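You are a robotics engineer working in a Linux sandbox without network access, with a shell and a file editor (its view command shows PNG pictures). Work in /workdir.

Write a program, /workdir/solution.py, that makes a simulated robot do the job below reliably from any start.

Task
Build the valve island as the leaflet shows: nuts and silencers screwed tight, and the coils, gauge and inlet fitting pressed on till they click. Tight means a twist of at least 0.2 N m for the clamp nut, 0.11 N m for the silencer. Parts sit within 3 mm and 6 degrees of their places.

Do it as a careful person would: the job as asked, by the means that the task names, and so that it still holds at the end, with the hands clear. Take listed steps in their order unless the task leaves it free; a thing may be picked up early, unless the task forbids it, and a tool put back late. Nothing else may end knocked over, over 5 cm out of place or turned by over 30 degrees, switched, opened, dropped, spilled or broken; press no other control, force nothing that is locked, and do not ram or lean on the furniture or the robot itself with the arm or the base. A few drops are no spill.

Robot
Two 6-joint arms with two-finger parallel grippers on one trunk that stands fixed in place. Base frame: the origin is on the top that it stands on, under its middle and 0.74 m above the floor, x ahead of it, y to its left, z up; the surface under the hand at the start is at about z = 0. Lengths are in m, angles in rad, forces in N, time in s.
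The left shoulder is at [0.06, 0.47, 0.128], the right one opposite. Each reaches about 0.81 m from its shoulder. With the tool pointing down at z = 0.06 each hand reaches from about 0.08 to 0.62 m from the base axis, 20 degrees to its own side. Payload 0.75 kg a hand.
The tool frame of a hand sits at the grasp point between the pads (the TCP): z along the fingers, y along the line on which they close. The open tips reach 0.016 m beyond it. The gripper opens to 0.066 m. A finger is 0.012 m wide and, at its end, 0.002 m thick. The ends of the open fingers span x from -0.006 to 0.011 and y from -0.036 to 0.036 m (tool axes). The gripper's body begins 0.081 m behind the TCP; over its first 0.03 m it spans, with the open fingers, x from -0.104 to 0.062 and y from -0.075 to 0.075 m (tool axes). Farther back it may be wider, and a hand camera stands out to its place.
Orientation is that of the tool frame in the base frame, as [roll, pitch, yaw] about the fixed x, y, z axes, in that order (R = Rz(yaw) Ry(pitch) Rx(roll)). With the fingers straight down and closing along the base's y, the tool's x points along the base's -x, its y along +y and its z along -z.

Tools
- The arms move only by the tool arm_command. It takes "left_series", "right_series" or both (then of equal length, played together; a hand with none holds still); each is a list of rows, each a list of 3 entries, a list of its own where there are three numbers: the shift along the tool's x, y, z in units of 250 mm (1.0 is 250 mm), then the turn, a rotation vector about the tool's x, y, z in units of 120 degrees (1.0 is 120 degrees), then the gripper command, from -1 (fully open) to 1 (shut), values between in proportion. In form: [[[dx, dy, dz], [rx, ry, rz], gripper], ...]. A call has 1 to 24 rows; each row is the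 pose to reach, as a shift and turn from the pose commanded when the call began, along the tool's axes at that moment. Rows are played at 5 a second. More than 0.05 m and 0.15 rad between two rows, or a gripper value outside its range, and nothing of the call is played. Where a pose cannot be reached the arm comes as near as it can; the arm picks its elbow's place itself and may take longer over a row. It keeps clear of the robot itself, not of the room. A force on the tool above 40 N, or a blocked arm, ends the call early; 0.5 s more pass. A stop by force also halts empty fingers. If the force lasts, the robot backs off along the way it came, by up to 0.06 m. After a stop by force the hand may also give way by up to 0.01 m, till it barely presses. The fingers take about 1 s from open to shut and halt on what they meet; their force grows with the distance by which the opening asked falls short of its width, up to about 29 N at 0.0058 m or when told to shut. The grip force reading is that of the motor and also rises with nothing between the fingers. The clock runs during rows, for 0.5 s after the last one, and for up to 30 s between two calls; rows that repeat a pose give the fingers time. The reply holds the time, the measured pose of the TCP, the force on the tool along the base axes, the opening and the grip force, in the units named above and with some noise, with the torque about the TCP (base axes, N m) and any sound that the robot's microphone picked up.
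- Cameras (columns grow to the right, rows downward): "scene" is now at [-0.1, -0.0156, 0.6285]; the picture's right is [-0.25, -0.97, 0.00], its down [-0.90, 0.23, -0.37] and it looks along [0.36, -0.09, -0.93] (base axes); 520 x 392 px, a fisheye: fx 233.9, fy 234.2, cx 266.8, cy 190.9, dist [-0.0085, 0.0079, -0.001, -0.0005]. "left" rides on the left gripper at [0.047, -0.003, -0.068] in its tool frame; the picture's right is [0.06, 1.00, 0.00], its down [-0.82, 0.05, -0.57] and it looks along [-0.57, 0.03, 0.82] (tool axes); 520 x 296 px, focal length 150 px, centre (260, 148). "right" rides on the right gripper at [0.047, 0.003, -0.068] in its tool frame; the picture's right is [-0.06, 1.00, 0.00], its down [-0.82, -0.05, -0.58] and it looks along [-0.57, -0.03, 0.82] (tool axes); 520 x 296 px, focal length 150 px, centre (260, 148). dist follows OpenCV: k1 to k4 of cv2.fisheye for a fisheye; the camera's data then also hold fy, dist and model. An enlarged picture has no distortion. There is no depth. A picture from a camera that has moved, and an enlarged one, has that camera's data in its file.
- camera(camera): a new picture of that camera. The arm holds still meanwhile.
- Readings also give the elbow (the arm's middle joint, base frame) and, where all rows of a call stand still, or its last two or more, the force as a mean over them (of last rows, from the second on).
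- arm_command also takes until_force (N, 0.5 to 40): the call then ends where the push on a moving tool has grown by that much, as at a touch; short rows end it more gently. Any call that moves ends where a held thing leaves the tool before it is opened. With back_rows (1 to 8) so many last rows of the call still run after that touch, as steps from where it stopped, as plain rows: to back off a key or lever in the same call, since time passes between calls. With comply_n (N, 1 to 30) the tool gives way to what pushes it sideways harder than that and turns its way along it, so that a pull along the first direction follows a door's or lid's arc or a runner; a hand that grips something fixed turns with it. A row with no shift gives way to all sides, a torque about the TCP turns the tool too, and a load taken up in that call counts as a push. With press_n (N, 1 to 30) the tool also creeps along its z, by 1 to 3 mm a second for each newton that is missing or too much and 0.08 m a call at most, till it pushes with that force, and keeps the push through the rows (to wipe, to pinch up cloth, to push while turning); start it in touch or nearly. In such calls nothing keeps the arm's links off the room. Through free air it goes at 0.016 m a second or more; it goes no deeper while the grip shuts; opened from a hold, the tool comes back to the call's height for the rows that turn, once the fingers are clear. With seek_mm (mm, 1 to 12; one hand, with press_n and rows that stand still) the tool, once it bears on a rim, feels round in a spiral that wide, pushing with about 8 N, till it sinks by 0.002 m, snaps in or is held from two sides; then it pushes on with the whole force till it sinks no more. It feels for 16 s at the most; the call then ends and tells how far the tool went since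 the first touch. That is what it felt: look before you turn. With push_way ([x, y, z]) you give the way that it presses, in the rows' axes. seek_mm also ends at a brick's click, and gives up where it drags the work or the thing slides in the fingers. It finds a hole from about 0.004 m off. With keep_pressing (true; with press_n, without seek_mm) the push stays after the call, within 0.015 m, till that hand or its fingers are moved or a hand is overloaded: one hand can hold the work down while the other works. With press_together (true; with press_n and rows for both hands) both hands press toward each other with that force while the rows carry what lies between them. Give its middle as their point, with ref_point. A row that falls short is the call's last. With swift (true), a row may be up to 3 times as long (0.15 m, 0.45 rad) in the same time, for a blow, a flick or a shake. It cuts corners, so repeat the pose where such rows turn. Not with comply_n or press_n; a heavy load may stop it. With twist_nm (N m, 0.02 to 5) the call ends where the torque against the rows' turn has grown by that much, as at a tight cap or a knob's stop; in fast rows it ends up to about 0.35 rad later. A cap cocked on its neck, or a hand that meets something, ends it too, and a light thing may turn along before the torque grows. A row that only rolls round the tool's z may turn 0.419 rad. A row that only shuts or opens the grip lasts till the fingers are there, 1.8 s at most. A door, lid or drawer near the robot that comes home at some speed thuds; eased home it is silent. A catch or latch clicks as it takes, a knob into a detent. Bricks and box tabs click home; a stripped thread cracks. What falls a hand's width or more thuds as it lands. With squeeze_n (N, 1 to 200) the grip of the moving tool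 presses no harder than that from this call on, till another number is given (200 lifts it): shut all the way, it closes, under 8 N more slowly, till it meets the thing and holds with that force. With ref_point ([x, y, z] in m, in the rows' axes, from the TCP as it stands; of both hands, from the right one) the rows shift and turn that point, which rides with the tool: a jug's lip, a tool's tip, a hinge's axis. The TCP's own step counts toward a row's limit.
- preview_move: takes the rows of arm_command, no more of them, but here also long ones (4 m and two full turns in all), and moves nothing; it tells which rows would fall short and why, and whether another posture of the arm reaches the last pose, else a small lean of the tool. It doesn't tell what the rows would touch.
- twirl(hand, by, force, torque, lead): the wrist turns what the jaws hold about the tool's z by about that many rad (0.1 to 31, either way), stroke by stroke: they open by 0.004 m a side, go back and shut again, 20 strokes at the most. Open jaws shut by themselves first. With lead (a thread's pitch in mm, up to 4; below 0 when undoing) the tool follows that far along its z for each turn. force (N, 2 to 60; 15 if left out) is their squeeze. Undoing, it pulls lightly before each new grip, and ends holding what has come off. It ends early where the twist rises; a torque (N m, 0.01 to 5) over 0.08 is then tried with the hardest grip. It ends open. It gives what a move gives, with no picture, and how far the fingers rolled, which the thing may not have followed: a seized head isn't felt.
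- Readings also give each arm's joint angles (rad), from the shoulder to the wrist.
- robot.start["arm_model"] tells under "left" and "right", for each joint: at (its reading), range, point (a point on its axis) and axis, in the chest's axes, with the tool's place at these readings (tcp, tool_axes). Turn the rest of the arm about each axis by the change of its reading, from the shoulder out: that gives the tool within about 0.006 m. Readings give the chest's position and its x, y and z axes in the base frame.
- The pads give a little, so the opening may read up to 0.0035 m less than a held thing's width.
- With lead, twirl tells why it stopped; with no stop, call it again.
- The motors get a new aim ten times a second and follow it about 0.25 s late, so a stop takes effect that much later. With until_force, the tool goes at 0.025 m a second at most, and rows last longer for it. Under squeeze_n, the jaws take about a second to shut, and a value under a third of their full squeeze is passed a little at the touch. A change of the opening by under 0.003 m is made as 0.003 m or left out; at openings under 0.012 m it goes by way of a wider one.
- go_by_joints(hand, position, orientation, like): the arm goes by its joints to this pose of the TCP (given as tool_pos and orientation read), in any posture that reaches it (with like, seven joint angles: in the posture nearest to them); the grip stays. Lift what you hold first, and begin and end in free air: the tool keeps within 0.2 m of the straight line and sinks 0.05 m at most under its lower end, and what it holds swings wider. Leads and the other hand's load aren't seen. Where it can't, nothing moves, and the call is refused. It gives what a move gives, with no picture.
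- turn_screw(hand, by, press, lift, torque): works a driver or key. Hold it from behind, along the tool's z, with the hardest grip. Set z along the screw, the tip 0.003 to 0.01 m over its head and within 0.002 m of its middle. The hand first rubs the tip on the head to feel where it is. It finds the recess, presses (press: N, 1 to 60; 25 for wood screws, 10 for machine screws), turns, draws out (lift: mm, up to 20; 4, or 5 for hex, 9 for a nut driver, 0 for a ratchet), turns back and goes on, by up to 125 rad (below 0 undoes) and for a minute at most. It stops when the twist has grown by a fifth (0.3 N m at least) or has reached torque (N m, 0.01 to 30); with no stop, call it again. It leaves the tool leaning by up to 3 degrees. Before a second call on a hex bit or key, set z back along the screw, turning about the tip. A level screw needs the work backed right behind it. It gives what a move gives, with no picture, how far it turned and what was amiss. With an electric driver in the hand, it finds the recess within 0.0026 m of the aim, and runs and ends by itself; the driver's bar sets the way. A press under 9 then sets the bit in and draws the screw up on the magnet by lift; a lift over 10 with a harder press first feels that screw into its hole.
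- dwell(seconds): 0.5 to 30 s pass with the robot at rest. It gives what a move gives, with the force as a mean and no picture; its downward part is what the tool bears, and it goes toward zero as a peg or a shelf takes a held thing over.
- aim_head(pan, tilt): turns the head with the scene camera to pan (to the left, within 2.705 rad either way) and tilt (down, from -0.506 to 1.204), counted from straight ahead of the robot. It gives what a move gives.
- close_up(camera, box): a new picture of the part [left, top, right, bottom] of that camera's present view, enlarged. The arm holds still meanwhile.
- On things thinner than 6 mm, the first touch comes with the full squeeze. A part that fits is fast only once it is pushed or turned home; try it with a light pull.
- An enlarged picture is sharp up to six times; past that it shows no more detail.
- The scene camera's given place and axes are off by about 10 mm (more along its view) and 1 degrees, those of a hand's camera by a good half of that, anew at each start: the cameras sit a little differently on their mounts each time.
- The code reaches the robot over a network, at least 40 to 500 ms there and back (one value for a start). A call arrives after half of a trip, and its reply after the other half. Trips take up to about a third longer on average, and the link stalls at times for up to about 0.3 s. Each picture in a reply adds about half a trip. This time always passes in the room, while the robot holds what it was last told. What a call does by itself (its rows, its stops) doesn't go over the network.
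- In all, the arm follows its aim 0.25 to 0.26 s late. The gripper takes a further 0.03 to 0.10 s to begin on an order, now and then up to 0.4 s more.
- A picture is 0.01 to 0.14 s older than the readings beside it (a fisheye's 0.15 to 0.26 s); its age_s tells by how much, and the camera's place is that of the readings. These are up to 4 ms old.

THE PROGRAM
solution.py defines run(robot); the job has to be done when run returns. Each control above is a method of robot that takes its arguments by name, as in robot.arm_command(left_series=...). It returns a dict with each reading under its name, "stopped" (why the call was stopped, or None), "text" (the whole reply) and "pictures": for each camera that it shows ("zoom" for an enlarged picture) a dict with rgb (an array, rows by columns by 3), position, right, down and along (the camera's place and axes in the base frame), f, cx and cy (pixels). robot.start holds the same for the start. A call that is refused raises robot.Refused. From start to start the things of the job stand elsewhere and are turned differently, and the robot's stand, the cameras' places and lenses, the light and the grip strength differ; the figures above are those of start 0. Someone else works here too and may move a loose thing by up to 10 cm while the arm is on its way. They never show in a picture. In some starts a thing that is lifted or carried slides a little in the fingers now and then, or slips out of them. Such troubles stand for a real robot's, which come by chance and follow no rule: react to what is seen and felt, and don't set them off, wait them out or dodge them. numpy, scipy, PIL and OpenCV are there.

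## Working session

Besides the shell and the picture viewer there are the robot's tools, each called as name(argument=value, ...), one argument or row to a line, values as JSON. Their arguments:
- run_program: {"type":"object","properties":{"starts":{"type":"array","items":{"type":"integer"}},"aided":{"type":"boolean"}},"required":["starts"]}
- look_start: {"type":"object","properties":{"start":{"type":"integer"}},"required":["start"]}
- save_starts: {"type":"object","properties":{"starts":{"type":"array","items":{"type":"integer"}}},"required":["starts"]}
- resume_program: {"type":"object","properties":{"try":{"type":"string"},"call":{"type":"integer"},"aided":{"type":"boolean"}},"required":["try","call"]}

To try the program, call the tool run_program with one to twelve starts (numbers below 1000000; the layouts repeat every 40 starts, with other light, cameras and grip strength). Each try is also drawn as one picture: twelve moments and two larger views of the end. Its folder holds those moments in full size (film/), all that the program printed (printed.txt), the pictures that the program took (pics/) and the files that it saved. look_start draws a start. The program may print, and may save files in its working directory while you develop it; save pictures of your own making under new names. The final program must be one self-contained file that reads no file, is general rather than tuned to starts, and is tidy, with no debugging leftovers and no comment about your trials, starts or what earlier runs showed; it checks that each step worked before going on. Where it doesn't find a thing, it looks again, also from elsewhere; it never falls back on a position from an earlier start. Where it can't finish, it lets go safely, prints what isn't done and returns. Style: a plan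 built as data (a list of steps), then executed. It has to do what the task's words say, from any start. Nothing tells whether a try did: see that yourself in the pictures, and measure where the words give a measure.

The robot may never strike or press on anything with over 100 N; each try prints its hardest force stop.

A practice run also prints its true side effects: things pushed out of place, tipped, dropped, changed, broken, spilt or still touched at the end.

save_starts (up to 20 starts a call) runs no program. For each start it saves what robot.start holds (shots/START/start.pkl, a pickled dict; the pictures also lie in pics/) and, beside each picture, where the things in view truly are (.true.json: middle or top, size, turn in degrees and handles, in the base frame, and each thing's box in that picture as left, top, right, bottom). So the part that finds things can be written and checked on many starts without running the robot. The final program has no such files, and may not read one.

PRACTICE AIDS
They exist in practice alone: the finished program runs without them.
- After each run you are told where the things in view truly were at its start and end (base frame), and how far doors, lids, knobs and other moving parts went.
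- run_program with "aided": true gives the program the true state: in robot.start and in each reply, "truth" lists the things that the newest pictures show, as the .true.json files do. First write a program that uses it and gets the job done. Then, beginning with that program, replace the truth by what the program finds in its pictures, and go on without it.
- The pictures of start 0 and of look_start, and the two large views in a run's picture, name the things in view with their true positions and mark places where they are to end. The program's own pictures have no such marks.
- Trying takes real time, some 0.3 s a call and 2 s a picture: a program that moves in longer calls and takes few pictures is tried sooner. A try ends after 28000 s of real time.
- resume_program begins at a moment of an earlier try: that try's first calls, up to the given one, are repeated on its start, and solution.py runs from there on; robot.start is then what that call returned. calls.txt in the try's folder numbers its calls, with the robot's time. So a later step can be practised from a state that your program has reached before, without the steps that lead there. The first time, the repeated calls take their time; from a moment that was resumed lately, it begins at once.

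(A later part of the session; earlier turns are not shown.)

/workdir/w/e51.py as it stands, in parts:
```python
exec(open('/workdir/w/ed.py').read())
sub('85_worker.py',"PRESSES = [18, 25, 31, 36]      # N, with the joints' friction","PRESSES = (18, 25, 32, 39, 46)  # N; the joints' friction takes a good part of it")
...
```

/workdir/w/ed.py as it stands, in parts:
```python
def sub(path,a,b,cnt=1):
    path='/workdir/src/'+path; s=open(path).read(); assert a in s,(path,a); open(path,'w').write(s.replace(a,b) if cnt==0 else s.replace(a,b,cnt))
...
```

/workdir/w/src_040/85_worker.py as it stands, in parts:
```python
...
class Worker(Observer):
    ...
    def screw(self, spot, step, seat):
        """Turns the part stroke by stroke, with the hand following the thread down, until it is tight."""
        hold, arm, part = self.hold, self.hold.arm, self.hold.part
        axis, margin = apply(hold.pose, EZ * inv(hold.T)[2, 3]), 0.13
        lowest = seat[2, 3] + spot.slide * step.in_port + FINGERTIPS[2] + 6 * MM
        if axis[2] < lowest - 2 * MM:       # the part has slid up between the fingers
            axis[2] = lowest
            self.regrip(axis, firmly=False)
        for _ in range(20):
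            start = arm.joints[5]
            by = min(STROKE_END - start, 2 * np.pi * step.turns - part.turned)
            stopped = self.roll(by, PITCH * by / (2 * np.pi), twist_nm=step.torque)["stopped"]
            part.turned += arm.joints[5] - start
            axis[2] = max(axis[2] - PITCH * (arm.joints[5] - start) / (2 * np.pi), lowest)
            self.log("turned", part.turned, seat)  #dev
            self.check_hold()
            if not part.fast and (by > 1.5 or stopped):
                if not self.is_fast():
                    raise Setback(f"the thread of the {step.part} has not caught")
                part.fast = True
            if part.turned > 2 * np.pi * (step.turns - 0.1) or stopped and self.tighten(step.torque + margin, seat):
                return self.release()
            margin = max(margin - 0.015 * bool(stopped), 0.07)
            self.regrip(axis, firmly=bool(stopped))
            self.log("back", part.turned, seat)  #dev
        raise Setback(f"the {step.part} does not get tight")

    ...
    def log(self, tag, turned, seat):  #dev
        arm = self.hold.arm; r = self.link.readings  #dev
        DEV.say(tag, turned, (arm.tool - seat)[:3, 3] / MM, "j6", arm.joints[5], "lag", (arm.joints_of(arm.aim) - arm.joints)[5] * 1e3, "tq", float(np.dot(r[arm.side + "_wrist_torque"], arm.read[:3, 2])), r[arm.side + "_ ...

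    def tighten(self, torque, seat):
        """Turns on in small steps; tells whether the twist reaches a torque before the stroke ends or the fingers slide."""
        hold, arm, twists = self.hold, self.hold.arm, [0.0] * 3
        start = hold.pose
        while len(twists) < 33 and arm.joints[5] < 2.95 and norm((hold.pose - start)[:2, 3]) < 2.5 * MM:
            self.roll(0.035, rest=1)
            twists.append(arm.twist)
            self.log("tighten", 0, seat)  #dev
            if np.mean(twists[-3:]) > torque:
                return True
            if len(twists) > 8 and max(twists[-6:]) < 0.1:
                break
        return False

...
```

```bash
cd /workdir && cat src/10_geometry.py src/30_parts.py | grep -v '#dev$'
```

```text
"""Builds the valve island with two arms, guided by the head camera and the hand cameras."""
import contextlib
import copy
import functools
import itertools
import re
from dataclasses import dataclass, field, replace

import cv2
import numpy as np
from scipy.optimize import least_squares
from scipy.spatial import ConvexHull, cKDTree
from scipy.spatial.transform import Rotation

MM = 1e-3
DEG = np.pi / 180
EX, EY, EZ = np.eye(3)


# ---------------------------------------------------------------- rigid motions

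def rot(vector):
    return cv2.Rodrigues(np.asarray(vector, float))[0]


def rotvec(R):
    return Rotation.from_matrix(R[:3, :3]).as_rotvec()


def pose(R=None, p=(0, 0, 0)):
    T = np.eye(4)
    T[:3, 3] = p
    if R is not None:
        T[:3, :3] = R
    return T


def shift(x=0.0, y=0.0, z=0.0):
    return pose(None, (x, y, z))


def spin(angle, axis=EZ):
    return pose(rot(axis * angle))


def inv(T):
    return pose(T[:3, :3].T, -T[:3, :3].T @ T[:3, 3])


def apply(T, points):
    return np.asarray(points) @ T[:3, :3].T + T[:3, 3]


def twist(x):
    return pose(rot(x[3:]), x[:3])


def untwist(T):
    return np.r_[T[:3, 3], rotvec(T)]


def unit(v):
    return v / (np.linalg.norm(v, axis=-1, keepdims=True) + 1e-12)


def norm(v):
    return float(np.linalg.norm(v))


def wrap(angle, period=2 * np.pi):
    return (angle + period / 2) % period - period / 2


def gap(A, B):
    """Distance and angle between two poses."""
    return norm(A[:3, 3] - B[:3, 3]), norm(rotvec(A[:3, :3].T @ B[:3, :3]))


def swing(a, b):
    """The smallest rotation that takes direction a to direction b."""
    axis = np.cross(a, b)
    return rot(unit(axis) * np.arctan2(norm(axis), np.dot(a, b)))


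def pointing_down(yaw, lean=0.0):
    """Tool axes with the fingers down, leaning forward along the yaw by the given angle."""
    return rot(EZ * yaw) @ rot(-EY * lean) @ np.diag([-1.0, 1.0, -1.0])


# ---------------------------------------------------------------- arm kinematics

UPPER, ELBOW_SET, FORE, HAND = 0.30594, 0.1974, 0.3, 0.1997
JOINT_LOW = np.array([-3.054, -1.815, 0.035, -3.054, -1.833, -3.054])
JOINT_HIGH = np.array([3.054, 1.222, 3.107, 3.054, 2.199, 3.054])
TOOL_AXES = np.array([[0.0, 0, 1], [0, 1, 0], [-1, 0, 0]])


def forward(shoulder, q, full=False):
    """Tool pose for joint angles; with full also the Jacobian, the elbow and the wrist."""
    R1 = rot(EZ * q[0])
    R3 = R1 @ rot(EY * (q[1] + q[2] - np.pi / 2))
    R4 = R3 @ rot(EX * q[3])
    R5 = R4 @ rot(EY * q[4])
    elbow = shoulder + R1 @ [UPPER * np.sin(q[1] + ELBOW_SET), 0, UPPER * np.cos(q[1] + ELBOW_SET)]
    wrist = elbow + FORE * R3[:, 0]
    T = pose(R5 @ rot(EX * q[5]) @ TOOL_AXES, wrist + HAND * R5[:, 0])
    if not full:
        return T
    axes = np.array([EZ, R1[:, 1], R1[:, 1], R3[:, 0], R4[:, 1], R5[:, 0]])
    levers = T[:3, 3] - np.array([shoulder, shoulder, elbow, wrist, wrist, wrist])
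    return T, np.vstack([np.cross(axes, levers).T, axes.T]), elbow, wrist


def inverse(shoulder, T):
    """Elbow-up joint angles for one tool pose or a stack of them; NaN where out of reach."""
    T = np.asarray(T)
    w = T[..., :3, 3] - HAND * T[..., :3, 2] - shoulder
    q1, r, h = np.arctan2(w[..., 1], w[..., 0]), np.hypot(w[..., 0], w[..., 1]), w[..., 2]
    d = np.hypot(r, h)
    with np.errstate(invalid="ignore"):
        lean = np.arctan2(r, h) - np.arccos((UPPER ** 2 + d ** 2 - FORE ** 2) / (2 * UPPER * d))
    pitch = np.arctan2(UPPER * np.cos(lean) - h, r - UPPER * np.sin(lean))
    c1, s1, c, s = np.cos(q1), np.sin(q1), np.cos(pitch), np.sin(pitch)
    R3t = np.stack([np.stack([c1 * c, s1 * c, -s], -1), np.stack([-s1, c1, 0 * c1], -1),
                    np.stack([c1 * s, s1 * s, c], -1)], -2)
    W = R3t @ T[..., :3, :3] @ TOOL_AXES.T
    q2 = lean - ELBOW_SET
    return np.stack([q1, q2, pitch + np.pi / 2 - q2, np.arctan2(W[..., 1, 0], -W[..., 2, 0]),
                     np.arccos(np.clip(W[..., 0, 0], -1, 1)), np.arctan2(W[..., 0, 1], W[..., 0, 2])], -1)


# ---------------------------------------------------------------- the things of the job
# The manifold's frame: x to the right as seen from its label, y to the rear, origin on its top face.

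STATIONS = (-60, -20, 20, 60)
STUDS = ((-92, -14), (92, -14))
REAR_PORTS = ((-138, 18), (138, 18))
FRONT_PORTS = ((-138, -19), (138, -19))
HOLDER_HOLES = ((-75, 4.9), (-25, 4.9), (25, 4.15), (75, 4.15))
MANIFOLD_TOP, RACK_TOP, HOLDER_TOP = 32, 14, 18


def manifold_shape():
    s = Shape(4).box((311.4, 69.3), -26, 0, STEEL).box((355, 70), -MANIFOLD_TOP, -26, BLACK)
    s.edge[s.edge[:, 2] < -MM, 12] = 0      # its lower edges lie in shadow
    for rear, front, stud in zip(REAR_PORTS, FRONT_PORTS, STUDS):
        s.disc(5.5, 0, STEEL, rear).disc(4.7, 0, STEEL, front).round(2.8, 0, 61, STEEL, stud)
    for bolt in itertools.product((-168, 168), (-22, 22)):
        s.hull(cuboid((-5, 5), (-5, 5), (-26, -21)) + (*bolt, 0))
    for x in STATIONS:
        for y in (-10, 0, 10):
            s.disc(2.5, 0, BLACK, (x, y))
        for y in (-21, 21):
            s.round(2.9, 0, 16.5, STEEL, (x, y), rims=(True, False)).round(2.9, 16.5, 18, STEEL, (x, y), 2.2, (False, True))
    return s


def holder_shape():
    s = Shape(4).box((196, 36.4), -HOLDER_TOP, 0, BLACK)
    for x, radius in HOLDER_HOLES:
        s.disc(radius, 0, BLACK, (x, 0))
    return with_tabs(s, 29, -HOLDER_TOP)


def rack_shape():
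    return with_tabs(Shape(4).box((178, 42), -RACK_TOP, 0, BLACK), 32, -RACK_TOP)


def with_tabs(shape, y, z):
    for side in (-1, 1):
        shape.box((22, 22), z, z + 3, STEEL, (0, side * y)).round(5, z + 3, z + 7, STEEL, (0, side * y))
    return shape


def valve_shape(paint):
    return (Shape(2.5).box((23.5, 57), 0, 31.9, paint).round(4.4, 32, 53.4, BRASS, (0, 15), rims=(True, False))
            .round(4.4, 53.4, 55, BRASS, (0, 15), tip=3, rims=(False, True)))


def plate_shape(size, height, paint, holes, step):
    s = Shape(step).box(size, 0, height, paint)
    for at, radius in holes:
        s.disc(radius, height, BLACK, at).disc(radius, 0, BLACK, at, -EZ)
    return s


def seal_shape():
    holes = [((0, y), 2.7) for y in (-10, 0, 10)] + [((0, y), 3.4) for y in (-21, 21)]
    return plate_shape((24, 56), 6, GREEN, holes, 2.2)


def bar_shape():
    s = plate_shape((207.4, 17.7), 10, STEEL, [((x, 0), 3.75) for x, _ in STUDS], 2.2)
    s.edge[np.abs(s.edge[:, 3]) < 0.999, 12] *= 3       # only its ends and holes tell where it is along its length
    return s


def coil_shape():
    return (Shape().box((22.3, 22.3), 0, 25.2, BLACK).round(7.6, 25.2, 25.8, STEEL, rims=(False, True))
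            .disc(4.7, 25.8, BLACK).disc(4.8, 0, BLACK, up=-EZ))


def nut_shape():
    return (Shape().round(8, 0, 5, BRASS, rims=(True, False)).polygon(12, 13, 5, 15, BRASS)
            .disc(3.25, 15, BLACK).disc(3.25, 0, BLACK, up=-EZ))


def gauge_shape():
    return (Shape(rolls=True).round(3.8, 0, 12, STEEL, rims=(True, False)).round(6.6, 12, 20.7, BRASS, rims=(True, False))
            .round(16, 20.7, 35.1, BLACK).round(14.15, 35.1, 36.1, STEEL, rims=(False, True)).disc(1.55, 36.8, BLACK))


def fitting_shape():
    return (Shape(1.5, rolls=True).round(3.85, 0, 11, STEEL, rims=(True, False)).polygon(6, 8.5, 11, 19.4, STEEL)
            .round(7.16, 19.4, 29.5, STEEL, rims=(False, False)).round(7.3, 29.5, 33.2, BLUE).disc(4, 33.2, BLACK))


def silencer_shape():
    return (Shape(1.8, rolls=True).round(3.95, 0, 2.8, BRASS, rims=(True, False))
            .round(4.6, 2.8, 8, BRASS, rims=(False, False)).polygon(6, 11, 8, 16, BRASS)
            .round(9, 16, 44.1, SINTER, rims=(False, False)).round(9, 44.1, 47.5, SINTER, tip=7, rims=(False, True))
            .disc(9.1, 16, SINTER))


def pinches(points, axes, width, depths, cost=0.0, slants=range(0, 360, 15)):
    """Ways to hold a part: a point of it between the pads, the closing axis, the width, the point's z in the tool."""
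    return [(np.array(point) * MM, axis, width * MM, depth * MM, cost + 0.1 * i + 0.25 * k, np.multiply(slants, DEG))
            for i, point in enumerate(points) for axis in axes for k, depth in enumerate(depths)]


@dataclass(eq=False)
class Kind:
    """A sort of part. Its frame has z up as it is installed, and the origin under its middle."""
    name: str
    shape: Shape
    paint: int          # the colour by which it is first noticed
    rests: list         # directions of its own that may point down when it lies still; the usual one first
    holds: list
    turns: int = 1      # it looks the same after this share of a turn about z
    flips: bool = False  # it is the same upside down
    dial: bool = False  # its needle, which points along x, tells how it is turned
    slim: bool = False  # it tips in the fingers when its end is dragged
    eyelets: tuple = ()  # the holes of a long part

    def __post_init__(self):
        self.cloud = self.shape.cloud
        self.corners = self.cloud[ConvexHull(self.cloud).vertices]
        self.centre = EZ * self.cloud[:, 2].max() / 2
        self.radius = np.linalg.norm(self.corners - self.centre, axis=1).max()
        self.area = self.shape.skin[self.shape.skin[:, 7] == self.paint, 6].sum() / 6
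        flips = [np.eye(4)] + [pose(rot(EX * np.pi), 2 * self.centre)] * self.flips
        self.symmetries = [spin(2 * np.pi * k / self.turns) @ F for F in flips for k in range(1 if self.dial else self.turns)]

    def resting(self, down, yaw, spot):
        """Its pose when it rests with that direction down and its middle over the spot."""
        down = unit(np.asarray(down, float))
        R = rot(EZ * yaw) @ (rot(EX * np.pi) if down[2] > 0.999 else swing(down, -EZ))
        height = ((self.corners - self.centre) @ down).max()
        return pose(R, np.asarray(spot) + EZ * height - R @ self.centre)

    def lowest(self, T):
        """The height of what it rests on; the corners of a hexagon on a round body do not count."""
        return apply(T, self.corners)[:, 2].min() + 1.2 * MM * (self.turns == 6 and abs(T[2, 2]) < 0.5)

    def nearest(self, T, to):
        """Of the poses that look like T, the one turned least from another."""
        return max((T @ S for S in self.symmetries), key=lambda U: np.trace(U[:3, :3].T @ to[:3, :3]))


ALL_ROUND, ABOUT_X = circle(12)[:6], circle(24)[[0, 1, -1]]
VALVE_RESTS = [-EZ, EX, -EX, EY, -EY, (0, -0.49, 0.87)]
VALVE_HOLDS = (pinches([(0, y, 22) for y in (0, 7, -7, 14)], [EX], 24, (4, 11))
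               + pinches([(0, 0, 22)], [EY], 58, (4, 11), 1.5) + pinches([(0, -12, 16)], [EZ], 32, (7, 11), 1.0))
KINDS = {k.name: k for k in (
    Kind("blue valve", valve_shape(BLUE), BLUE, VALVE_RESTS, VALVE_HOLDS),
    Kind("red valve", valve_shape(RED), RED, VALVE_RESTS, VALVE_HOLDS),
    Kind("silver valve", valve_shape(STEEL), STEEL, VALVE_RESTS, VALVE_HOLDS),
    Kind("seal plate", seal_shape(), GREEN, [-EZ, EX],
         pinches([(0, y, 3) for y in (0, 8, -8, 15, -15)], [EX], 24, (13.2, 14.5)) + pinches([(0, 0, 3)], [EY], 56, (13.2,), 1.5)
         + pinches([(0, 0, 3)], [EZ], 6, (7,), 1.0), 2, True),
    Kind("clamp bar", bar_shape(), STEEL, [-EZ, EY],
         pinches([(x, 0, 5) for x in (0, 12, -12)], [EY], 18, (12.6, 14))
         + pinches([(x, 0, 5) for x in (38, -38)], [EY], 18, (12.6, 14), 1.5) + pinches([(0, 0, 5)], [EZ], 10, (9,), 1.0),
         2, True, eyelets=tuple((x * MM, 0, 5 * MM) for x, _ in STUDS)),
    Kind("clamp nut", nut_shape(), BRASS, [-EZ, EZ, circle(12, np.pi / 12)[0]],
         pinches([(0, 0, 10)], circle(12, np.pi / 12)[:6], 25.1, (11.5, 13)), 12),
    Kind("coil", coil_shape(), BLACK, [-EZ, EZ, EX], pinches([(0, 0, 17), (0, 0, 9)], [EX, EY], 22.5, (7.5, 11)), 4),
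    Kind("silencer", silencer_shape(), SINTER, [EY, EZ],
         pinches([(0, 0, 33), (0, 0, 24)], ALL_ROUND, 18, (4, 8, 11)) + pinches([(0, 0, 12)], ABOUT_X, 20, (9, 11), 2)
         + pinches([(0, 0, 33), (0, 0, 24)], ABOUT_X[1:], 18, (11,), 1) + pinches([(0, 0, 1.5)], [EX], 9, (9,), 4)
         + pinches([(0, 0, 23.7)], [EZ], 47.5, (11,), 6), 6),
    Kind("gauge", gauge_shape(), BLACK, [-EZ, EZ, EY, (0, 0.85, -0.52)],
         pinches([(0, 0, 28)], ALL_ROUND, 32, (6, 10)) + pinches([(0, 0, 28)], circle(36)[:18], 32, (11, 14), 0.3, [0])
         + pinches([(0, 0, 18)], [EZ], 36, (11,), 6), 24, dial=True),
    Kind("inlet fitting", fitting_shape(), BLUE, [EY, -EZ, EZ],
         pinches([(0, 0, 26)], ALL_ROUND, 14, (7, 10, 12)) + pinches([(0, 0, 26)], ABOUT_X[1:], 14, (12,), 1)
         + pinches([(0, 0, 26)], circle(24)[:12], 14, (9, 12), 0.2, [0])
         + pinches([(0, 0, 4)], [EX], 7.8, (10.5,), 4) + pinches([(0, 0, 16.6)], [EZ], 33, (11.5,), 6), 6, slim=True),
)}
MANIFOLD, HOLDER, RACK = manifold_shape(), holder_shape(), rack_shape()
LEDGES = [Shape().box((10, 56), -MANIFOLD_TOP, -26, BLACK, (x, 0)) for x in (-166, 166)]     # the ends of the manifold's foot


@dataclass(eq=False)
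class Part:
    """One real part and where it is believed to be."""
    kind: Kind
    T: np.ndarray
    score: float = 1.0
    fast: bool = False      # it is fast on the manifold, so that it cannot be lifted
    turned: float = 0.0     # how far it has been screwed on

    @property
    def middle(self):
        return apply(self.T, self.kind.centre)


@dataclass(frozen=True)
class Step:
    """A part to install: its seat on the manifold (mm), the way it slides to it, and how it is made fast."""
    part: str
    seat: tuple
    slide: float
    finish: str = "lay"     # "lay", "press" or "screw"
    yaw: float = 0.0
    torque: float = 0.0     # the least twist that counts as tight
    thread: float = 0.0     # the share of the slide that it has to be screwed
    in_port: bool = False   # it can stand in its port while the hand takes a new hold
    turns: float = np.inf   # it is screwed on no farther than this for now
    again: bool = False     # it is on its seat from an earlier step

    @property
    def kind(self):
        return KINDS[self.part]

    @property
    def T(self):
        return shift(*np.multiply(self.seat, MM)) @ spin(self.yaw * DEG)


LEFT_NUT, RIGHT_NUT = (Step("clamp nut", (*stud, 48), 13, "screw", torque=0.2, thread=6.5) for stud in STUDS)
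PLAN = (
    [Step("silencer", (*port, -8), 8, "screw", torque=0.11, thread=7, in_port=True) for port in REAR_PORTS]
    + [Step("seal plate", (x, 0, 0), 18) for x in STATIONS]
    + [Step(f"{colour} valve", (x, 0, 6), 12) for colour, x in zip(("blue", "red", "blue", "silver"), STATIONS)]
    + [Step("clamp bar", (0, -14, 38), 23)]
    + [replace(LEFT_NUT, turns=5.3), RIGHT_NUT, replace(LEFT_NUT, again=True)]     # one tight nut alone would tilt the bar
    + [Step("coil", (x, 15, 38), 23, "press") for x in STATIONS]
    + [Step("gauge", (*FRONT_PORTS[0], -12), 12, "press", yaw=225, in_port=True),
       Step("inlet fitting", (*FRONT_PORTS[1], -11), 11, "press", yaw=90)]
)
```

```bash
cd /workdir && cat src/60_arm.py src/90_run.py | grep -v '#dev$'; sed -n 300,332p src/85_worker.py
```

```text
# ---------------------------------------------------------------- the robot

FULL_OPENING = 0.066
STICTION = np.array([3.0, 13.0, 6.5, 3.5, 4.0, 3.5]) * 1e-3      # how far a joint trails its aim, rad
STIFFNESS = np.array([80, 290, 300, 45, 85, 25])     # N m per rad
LEAD_SHARE = np.array([0.85, 0.9, 0.8, 0.85, 0.3, 0.8])
ERROR_SPREAD = np.r_[[0.05] * 6, [0.015] * 3, [0.005] * 3, [0.012] * 3]  # joint offsets, sag, camera mount


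class Setback(Exception):
    """A move or a check went wrong; the step can be tried again."""


TROUBLES = (Setback, ValueError, ArithmeticError, cv2.error)    # the last three come of pictures that make no sense


class Link:
    """The robot's controls and its latest readings."""

    def __init__(self, robot):
        self.robot = robot
        self.readings = dict(robot.start)
        self.clicked = False    # the last push fit that was heard clicked home, and did not pop out
        self.gains = {name: colour_gains(picture["rgb"]) for name, picture in robot.start["pictures"].items()}

    def call(self, control, **arguments):
        try:
            reply = getattr(self.robot, control)(**arguments)
        except self.robot.Refused as refusal:
            raise Setback(f"{control} was refused: {refusal}") from refusal
        self.readings.update(reply)
        for sound in re.findall("snap|click|pop", str(reply.get("heard"))):
            self.clicked = sound != "pop"
        return reply

    def picture(self, camera, box=None):
        if box is None:
            return self.call("camera", camera=camera)["pictures"][camera]
        return self.call("close_up", camera=camera, box=[float(v) for v in box])["pictures"]["zoom"]


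@dataclass
class Sighting:
    """A known thing as a hand's camera saw it, kept to learn the arm's errors from."""
    joints: np.ndarray      # None for the hand's own fingers
    seen: np.ndarray        # the thing's pose in the camera's frame
    pivot: np.ndarray
    weight: np.ndarray


class Arm:
    """One arm with its hand and camera. Poses that go in and out are true ones, not the motors' readings."""

    def __init__(self, link, side):
        self.link, self.side, self.shoulder = link, side, SHOULDERS[side]
        self.errors = np.zeros(len(ERROR_SPREAD))
        self.sightings = []
        self.grip = FULL_OPENING
        self.aim = self.read = self.reading()
        self.slack = np.zeros(6)
        self.drift = np.eye(4)      # how far off its camera last saw the manifold
        self.lens = link.robot.start["pictures"][side]
        self.mounts = [inv(self.read) @ camera_pose(self.lens)]
        self.stated_mount = self.mounts[0]
        self.fresh = False

    def reading(self):
        r = self.link.readings
        return pose(Rotation.from_euler("xyz", r[self.side + "_orientation"]).as_matrix(), r[self.side + "_tool_pos"])

    @property
    def opening(self):
        return self.link.readings[self.side + "_opening"]

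    @property
    def force(self):
        return np.array(self.link.readings[self.side + "_ft_force"])

    @property
    def twist(self):
        """The torque with which the hand turns what it holds clockwise."""
        return -float(np.dot(self.link.readings[self.side + "_wrist_torque"], self.read[:3, 2]))

    @property
    def downward(self):
        """Straight down, in the tool's axes."""
        return (self.tool[:3, :3].T @ -EZ).tolist()

    @property
    def joints(self):
        return self.joints_of(self.read)

    def joints_of(self, T):
        wrist = T[:3, 3] - HAND * T[:3, 2] - self.shoulder
        excess = max(0.0, norm(wrist) - (UPPER + FORE - 1e-5))
        return inverse(self.shoulder, shift(*(-excess * unit(wrist))) @ T)

    def deviation(self, q, errors=None):
        """By how much the joints truly stand off their readings."""
        e = self.errors if errors is None else errors
        pitch = q[..., 1] + q[..., 2] - np.pi / 2
        result = e[:6] + 0 * q
        result[..., 1] += e[6] * (np.sin(q[..., 1] + ELBOW_SET) - 0.6)
        result[..., 3] += e[7] * np.sin(q[..., 3]) * np.sin(q[..., 4])
        result[..., 4] += e[8] * np.cos(pitch + q[..., 4])
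        return result

    def tool_at(self, q, errors=None):
        return forward(self.shoulder, q + self.deviation(q, errors))

    @property
    def tool(self):
        return self.tool_at(self.joints)

    def mount(self, errors=None):
        return self.stated_mount @ twist((self.errors if errors is None else errors)[9:])

    def solve(self, T):
        """The joint readings at which the tool truly has this pose, or these poses."""
        q = inverse(self.shoulder, T)
        return q - self.deviation(q - self.errors[:6])

    def effort(self, T):
        """How awkward it is to hold these poses; infinite where the arm cannot."""
        q = self.solve(T)
        room = np.minimum(q - JOINT_LOW, JOINT_HIGH - q)
        bend = q[..., 2] + min(self.errors[2], 0)
        fine = (room > 0.07).all(-1) & (bend > 0.5) & (q[..., 4] > 0.35) & (np.abs(q[..., 0]) < 2.3) & (np.abs(q[..., 3]) < 1.5)
        return np.where(fine, 2 * ramp(bend, 1.0, 0.4) + ramp(room.min(-1), 0.3, 0) + 0.1 * np.abs(q[..., 5]), np.inf)

    # -- moving

    def rows(self, aims, opening):
        grip = float(np.clip(1 - 2 * opening / FULL_OPENING, -1, 1))
        steps = [untwist(inv(self.aim) @ T) for T in aims]
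        return {self.side + "_series": [[(s[:3] / 0.25).tolist(), (s[3:] / (120 * DEG)).tolist(), grip] for s in steps]}

    def play(self, aims, **options):
        """Sends poses as the motors count them; returns the last reply."""
        for first in range(0, len(aims), 24):
            batch = aims[first:first + 24]
            reply = self.link.call("arm_command", **self.rows(batch, self.grip), **options)
            self.aim, self.read, self.fresh = batch[-1], self.reading(), True
            if reply["stopped"] or "press_n" in options or "out of reach" in reply["text"]:
                self.resume()
                break
        return reply

    def outward(self, T):
        """The level direction from the shoulder to a pose, and the distance."""
        way = (T[:3, 3] - self.shoulder) * (1, 1, 0)
        return unit(way), norm(way)

    def over(self, T, height):
        """A pose on the way down to another; close to the arm's own foot that way slants in from outside."""
        way, radius = self.outward(T)
        return shift(*(EZ * height + way * 0.6 * max(height - 0.022, 0) * ramp(radius, 0.17, 0.14))) @ T

    def may_descend(self, T, height, opening):
        """Asks the robot whether its own body lets the hand come down from a height to a pose."""
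        stops = self.solve(np.array([self.over(T, z) for z in (height + 0.02, height, 0.022, -2 * MM)]))
        if np.isnan(stops).any():
            return False
        stops = [*np.linspace(self.joints, stops[0], 6)[1:], *(stops[1:] + np.sign(np.diff(stops, axis=0)) * STICTION)]
        text = self.link.call("preview_move", **self.rows([forward(self.shoulder, q) for q in stops], opening))["text"]
        short = re.search(r"short: rows? ([^(]*)", text)
        return not short or max(map(int, re.findall(r"\d+", short[1])), default=0) <= len(stops) - 3

    def resume(self):
        """Takes up the pose in which a stop or one of the robot's own routines has left the arm."""
        self.aim = self.read = self.reading()
        self.slack = np.zeros(6)

    def between(self, stops, pace):
        """Rows that lead through joint angles at a share of the top speed, and slow down at the end."""
        aims, start = [], self.joints_of(self.aim)
        for end in stops:
            probes = [forward(self.shoulder, start + (end - start) * t) for t in np.linspace(0, 1, 5)]
            longest = np.max([gap(a, b) for a, b in zip(probes, probes[1:])], 0) * 4
            count = int(max(longest[0] / 0.046, longest[1] / 0.138, np.abs(end - start).max() / 0.16) / pace) + 1
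            shares = np.arange(1, count + 1) / count
            if end is stops[-1] and longest[0] / count > 5 * MM:
                shares = np.r_[shares[:-1], 1 - 0.4 / count, 1 - 0.12 / count, 1]
            aims += [forward(self.shoulder, start + (end - start) * t) for t in shares]
            start = end
        return aims

    def run(self, stops, pace=1.0, hold=0, free=True, **options):
        """Goes through joint readings, with the aim led by as much as the joints will trail."""
        led, before, lead = [], self.joints, self.slack
        for q in stops:
            change, before = q - before, q
            lead = np.where(np.abs(change) > 4e-4, np.sign(change) * STICTION * LEAD_SHARE, lead)
            led.append(q + lead)
        aims = self.between(led, pace)
        reply = self.play(aims + aims[-1:] * hold, **options)
        if reply["stopped"] and free:
            raise Setback(f"the {self.side} arm was stopped: {reply['stopped']}")
        if free:
            far = (np.abs(change) > 3 * STICTION) & (np.arange(6) != 4) & (self.aim is aims[-1])
            lag = np.clip(self.joints_of(self.aim) - self.joints, -STICTION, STICTION)
            self.slack = np.where(far, np.sign(change) * STICTION, lag)
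            self.aim = forward(self.shoulder, self.joints + self.slack)
        return reply

    def straight(self, start, end):
        """Joint readings along a straight line of the tool; the first step is short, to take up the slack."""
        distance, angle = gap(start, end)
        count = int(max(distance / 0.035, angle / 0.3)) + 1
        shares = np.arange(1, count + 1) / count
        turn = rotvec(start[:3, :3].T @ end[:3, :3])
        stops = [self.solve(pose(start[:3, :3] @ rot(turn * t), start[:3, 3] + (end - start)[:3, 3] * t))
                 for t in (np.r_[1.5 * MM / distance, shares] if distance > 4 * MM else shares)]
        if np.isnan(stops).any():
            raise Setback(f"the {self.side} arm cannot reach there")
        return stops

    def line(self, T, pace=0.5, **options):
        reply = self.run(self.straight(self.tool, T), pace, **options)
        if "robot's body" in reply["text"] and not reply["stopped"]:
            aside = shift(*(4 * MM * self.outward(T)[0]))
            reply = self.run(self.straight(aside @ self.tool, aside @ T), pace, **options)
        return reply

    def settle(self, T, point=(0, 0, 0), across=0.4 * MM, along=1.0 * MM, yaw=0.5 * DEG, tries=5):
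        """Brings a point that rides with the tool to where it is at pose T; the light joints do the fine work."""
        for attempt in range(tries + 1):
            q, tool = self.joints, self.tool
            lever = tool[:3, :3] @ point
            error = np.r_[apply(T, point) - apply(tool, point), rotvec(T[:3, :3] @ tool[:3, :3].T)]
            coarse = abs(error[2]) > along or norm(error[3:5]) > 1.0 * DEG
            if attempt == tries or not coarse and norm(error[:2]) < across and abs(error[5]) < yaw:
                return error
            J = forward(self.shoulder, q + self.deviation(q), True)[1]
            J[:3] += np.cross(J[3:].T, lever).T
            weights = 1 / np.array([0.1 * MM, 0.1 * MM, 0.3 * MM if coarse else 1.0, 0.5 * DEG, 0.5 * DEG, 0.1 * DEG])
            used = np.array([True, coarse, coarse, True, True, True])
            step = np.zeros(6)
            step[used] = np.linalg.lstsq(J[:, used] * weights[:, None], error * weights, rcond=None)[0]
            self.run([q + step], pace=0.1, hold=3)

    def bear_down(self, T, force):
        """Presses straight down with about this force, from a pose that is moved to the tool's present height.

        Only the joints that carry the force are set ahead, so that the wrist does not push the fingertips aside.
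        """
        q = self.solve(shift(z=(self.tool - T)[2, 3]) @ T)
        aims = self.between([q - force * forward(self.shoulder, q, True)[1][2] / STIFFNESS], 0.12)
        self.slack = np.zeros(6)
        self.play(aims + aims[-1:] * 2)

    def set_grip(self, opening, rows=1):
        self.grip = min(opening, FULL_OPENING)
        return self.play([self.aim] * rows)

    # -- seeing

    def look(self, around=None):
        """A picture with the camera's true pose; enlarged to the given points, if any."""
        box = None
        if around is not None:
            wide = View.of(self.lens, np.ones(3), self.tool @ self.mount())
            uv = np.clip(wide.project(around), 0, wide.size)
            size = np.clip((np.ptp(uv, axis=0) / wide.size).max() * 1.1, 0.17, 1) * wide.size
            corner = np.clip((uv.min(0) + uv.max(0) - size) / 2, 0, wide.size - size)
            box = (*corner, *(corner + size))
        picture = self.link.picture(self.side, box)
        if self.fresh and len(self.mounts) < 30:
            self.mounts.append(inv(self.read) @ camera_pose(picture))
            self.stated_mount = self.mounts[0] @ twist(np.median([untwist(inv(self.mounts[0]) @ M) for M in self.mounts], 0))
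        self.read, self.fresh = camera_pose(picture) @ inv(self.stated_mount), False
        return View.of(picture, self.link.gains[self.side], self.tool @ self.mount())

    def pieces(self):
        """The hand and the links as convex pieces."""
        _, _, elbow, wrist = forward(self.shoulder, self.joints, True)
        return ([apply(self.tool, corners) for corners in hand_pieces(self.opening)]
                + [np.vstack([ball(end, 0.04), ball(elbow, 0.04)]) for end in (self.shoulder, wrist)])

    def fingers(self, view):
        """The fingers as pieces that hide things in one of this hand's pictures."""
        return moved_solids(finger_solids(self.opening), view.T @ inv(self.mount()))

    def note(self, view, fit, pivot, of_fingers=False):
        """Keeps a good fit of the manifold or of the fingers for the next calibration."""
        floor = np.array([0.25 * MM] * 3 + [0.1 * DEG] * 3) * (1 if of_fingers else 1.6)
        spread = np.linalg.inv(fit.information + np.diag(1 / LOOSE ** 2)) + np.diag(floor ** 2)
        weight = np.linalg.cholesky(np.linalg.inv(spread)).T
        self.sightings.append(Sighting(None if of_fingers else self.joints, inv(view.T) @ fit.T, pivot, weight))

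    def misfits(self, errors, manifold):
        result, mount = [errors / ERROR_SPREAD], self.mount(errors)
        for s in self.sightings:
            known = np.eye(4) if s.joints is None else manifold
            T = (np.eye(4) if s.joints is None else self.tool_at(s.joints, errors)) @ mount @ s.seen
            turn = cv2.Rodrigues(T[:3, :3] @ known[:3, :3].T)[0].ravel()
            result.append(s.weight @ np.r_[apply(T, s.pivot) - apply(known, s.pivot), turn])
        return np.concatenate(result)

    def study_fingers(self, view):
        """Learns from the fingertips in a picture how the camera truly sits on the hand."""
        view, shape, tips = view.at(self.mount()), finger_edges(self.opening), EZ * 0.012
        shape.skin = table_of(np.array(mirrored([[0.004, self.opening / 2 + 0.004, 0]]))[:, 0], unit(EX - EZ), 1, BLACK)
        fit = locate([view], shape, tips, [shift(*(view.eye - tips) * k) for k in (-0.1, -0.05, 0, 0.05, 0.1)],
                     0.014, 1.2 * MM, [0.01] * 3 + [0.8 * DEG] * 3, finest=0.8, level=unit(view.eye - tips))
        if fit.edges > 0.55:
            self.note(view, fit, tips, of_fingers=True)


def calibrate(arms, manifold):
    """Fits the arms' errors and the manifold's place to all sightings; returns the manifold's pose."""
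    n = len(ERROR_SPREAD)

    def placed(x):
        return pose(rot(EZ * x[-1]) @ manifold[:3, :3], manifold[:3, 3] + x[-4:-1])

    def misfits(x):
        level = (manifold[2, 3] + x[-2] - MANIFOLD_TOP * MM) / (0.5 * MM)
        return np.concatenate([arm.misfits(x[k * n:k * n + n], placed(x)) for k, arm in enumerate(arms)]
                              + [[level], x[-4:] / (0.015, 0.015, 1, 0.02)])

    start = np.concatenate([arm.errors for arm in arms] + [np.zeros(4)])
    x = least_squares(misfits, start, x_scale=0.01, loss="soft_l1", f_scale=2, max_nfev=15).x
    for k, arm in enumerate(arms):
        arm.errors = x[k * n:k * n + n]
    return placed(x)



# ---------------------------------------------------------------- the job

def run(robot):
    worker, to_do = Worker(robot), list(PLAN)
    try:
        worker.prepare()
        while to_do and worker.install(to_do[0]):
            to_do.pop(0)
    except TROUBLES as trouble:
        print(trouble)
    worker.stand_down()
    print("not done: " + ", ".join(step.part for step in to_do) if to_do else "the valve island is built")
    def height_over(self, seat):
        return (self.hold.pose - seat)[2, 3]

    def ends_over(self, seat):
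        holes = np.array(self.hold.part.kind.eyelets)
        return (apply(self.hold.pose, holes) - apply(seat, holes))[:, 2]

    def push(self, arm, forces):
        """Presses down harder and harder until a click is heard, and eases off."""
        start = arm.tool
        for force in forces:
            if not self.link.clicked:
                arm.bear_down(start, force)
        arm.bear_down(start, 0)

    def put_down(self, spot):
        self.hold.arm.line(self.goal_for(shift(z=FALLS[-1] / 2) @ spot.T), 0.15, hold=1, free=False)
        self.lower(spot.T, -6 * MM)
        return spot.T

    def insert(self, spot, step):
        """Sets the held part into its port or onto its pins as far as it slides; returns its seat."""
        hold, view = self.hold, self.view
        for attempt in range(3):
            self.hover(self.seat_in(view, spot, step), spot.slide + 6.5 * MM)
            seat = self.seat_in(self.look_at_load(spot), spot, step)
            self.hover(seat, spot.slide + 4 * MM)
            if step.kind.eyelets:
                lengthwise = (-0.8, -3.3, 2.7)[attempt] * MM * hold.arm.tool[:2, 0]     # the way in which the camera judges worst
                found = self.sway_on(spot, shift(*lengthwise) @ seat, spot.slide, SWAYS)
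            else:
                found = self.feel_in(spot, step, seat, gently=step.kind.slim and attempt < 2)
            if found is not None:
```

```bash
cd /workdir && python3 - <<'E'
exec(open('/workdir/w/ed.py').read())
sub('85_worker.py','self.tighten(step.torque + margin, seat)','self.tighten(step.torque + margin)')
sub('85_worker.py','def tighten(self, torque, seat):','def tighten(self, torque):')
sub('85_worker.py','self.log("tighten", 0, seat)  #dev','self.log("tighten", 0, start)  #dev')
E
./build.sh final
cat > w/unused.py <<'E'
import ast,re,collections,builtins
src=open('/workdir/solution.py').read(); tree=ast.parse(src)
words=collections.Counter(re.findall(r'[A-Za-z_]\w*',src))
loads=collections.Counter()
for n in ast.walk(tree):
    if isinstance(n,ast.Name) and isinstance(n.ctx,ast.Load): loads[n.id]+=1
    if isinstance(n,ast.Attribute) and isinstance(n.ctx,ast.Load): loads[n.attr]+=1
for n in ast.walk(tree):
    if isinstance(n,(ast.FunctionDef,ast.ClassDef)) and not loads[n.name]: print('unused def',n.name,n.lineno)
    if isinstance(n,ast.Attribute) and isinstance(n.ctx,ast.Store) and not loads[n.attr]: print('unread attr',n.attr,n.lineno)
    if isinstance(n,(ast.Import,ast.ImportFrom)):
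        for a in n.names:
            if not loads[a.asname or a.name]: print('unused import',a.name)
    if isinstance(n,ast.FunctionDef):
        L={m.id for m in ast.walk(n) if isinstance(m,ast.Name) and isinstance(m.ctx,ast.Load)}
        S={m.id for m in ast.walk(n) if isinstance(m,ast.Name) and isinstance(m.ctx,ast.Store)}
        A={a.arg for a in n.args.args+n.args.kwonlyargs}
        u=(S|A)-L-{'_','self'}
        if u: print('unused in',n.name,n.lineno,u)
    if isinstance(n,ast.ClassDef):
        for m in n.body:
            if isinstance(m,ast.AnnAssign) and not loads[m.target.id]: print('unread field',n.name,m.target.id)
for n in tree.body:
    if isinstance(n,ast.Assign):
        for m in ast.walk(n):
            if isinstance(m,ast.Name) and isinstance(m.ctx,ast.Store) and not loads[m.id]: print('unused const',m.id,n.lineno)
defined={n.name for n in ast.walk(tree) if isinstance(n,(ast.FunctionDef,ast.ClassDef))}|{m.id for m in ast.walk(tree) if isinstance(m,ast.Name) and isinstance(m.ctx,ast.Store)}|{a.arg for a in ast.walk(tree) if isinstance(a,ast.arg)}|{a.asname or a.name for n in ast.walk(tree) if isinstance(n,(ast.Import,ast.ImportFrom)) for a in n.names}|set(dir(builtins))|{n.name for n in ast.walk(tree) if isinstance(n,ast.ExceptHandler)}
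print('undefined',{m.id for m in ast.walk(tree) if isinstance(m,ast.Name)}-defined)
print('longest line',max(map(len,src.splitlines())))
E
python3 w/unused.py; grep -nE "DEV|open\(|pickle|truth|start [0-9]|run [0-9]|TODO|time\." solution.py; grep -n "#" solution.py | grep -v -- "-----" | sed -E 's/^([0-9]+):.*#/\1 #/' | sed -n 1,200p
```

```text
2824 solution.py
unused def wrap 70
unused def __post_init__ 488
unused def lay 2682
unused def press 2695
unused def screw 2736
unused const _ 517
undefined set()
longest line 149
164 # one that rolls may lie at any turn about its z
376 # The manifold's frame: x to the right as seen from its label, y to the rear, origin on its top face.
388 # its lower edges lie in shadow
437 # only its ends and holes tell where it is along its length
479 # the colour by which it is first noticed
480 # directions of its own that may point down when it lies still; the usual one first
482 # it looks the same after this share of a turn about z
483 # it is the same upside down
484 # its needle, which points along x, tells how it is turned
485 # it tips in the fingers when its end is dragged
486 # the holes of a long part
544 # the ends of the manifold's foot
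553 # it is fast on the manifold, so that it cannot be lifted
554 # how far it has been screwed on
567 # "lay", "press" or "screw"
569 # the least twist that counts as tight
570 # the share of the slide that it has to be screwed
571 # it can stand in its port while the hand takes a new hold
572 # it is screwed on no farther than this for now
573 # it is on its seat from an earlier step
590 # one tight nut alone would tilt the bar
789 # the length of edge in sight, mm
1069 # (kind, place) where a close look showed no such part
1070 # places of things that were noticed but not recognised
1260 # how far a joint trails its aim, rad
1261 # N m per rad
1263 # joint offsets, sag, camera mount
1270 # the last three come of pictures that make no sense
1279 # the last push fit that was heard clicked home, and did not pop out
1301 # None for the hand's own fingers
1302 # the thing's pose in the camera's frame
1317 # how far off its camera last saw the manifold
1387 # -- moving
1512 # -- seeing
1594 # from between the fingertips
1596 # how far a part that sits badly in the hand may be let fall
1597 # radius and height round a shoulder
1642 # points of the manifold by which a camera finds it
1663 # the tool's pose when it took hold
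1951 # how far from the manifold's middle, lean, roll, opening
2199 # a pose that shows few edges is borne out more easily
2212 # its corners do not stand out against the manifold
2245 # N; the joints' friction takes a good part of it
2247 # the last joint turns this far to either side when screwing
2265 # the (arm, tool pose) that is being tried, and those that have failed
2267 # tries in a row at taking up a part
2323 # -- picking up
2438 # -- bringing
2556 # the way in which the camera judges worst
2668 # -- making fast
2675 # once it is on both studs it stays there: it would jam if it were lifted
2698 # it was pressed before, and nothing was heard
2732 # only a pure roll may be fast
2741 # the part has slid up between the fingers
```

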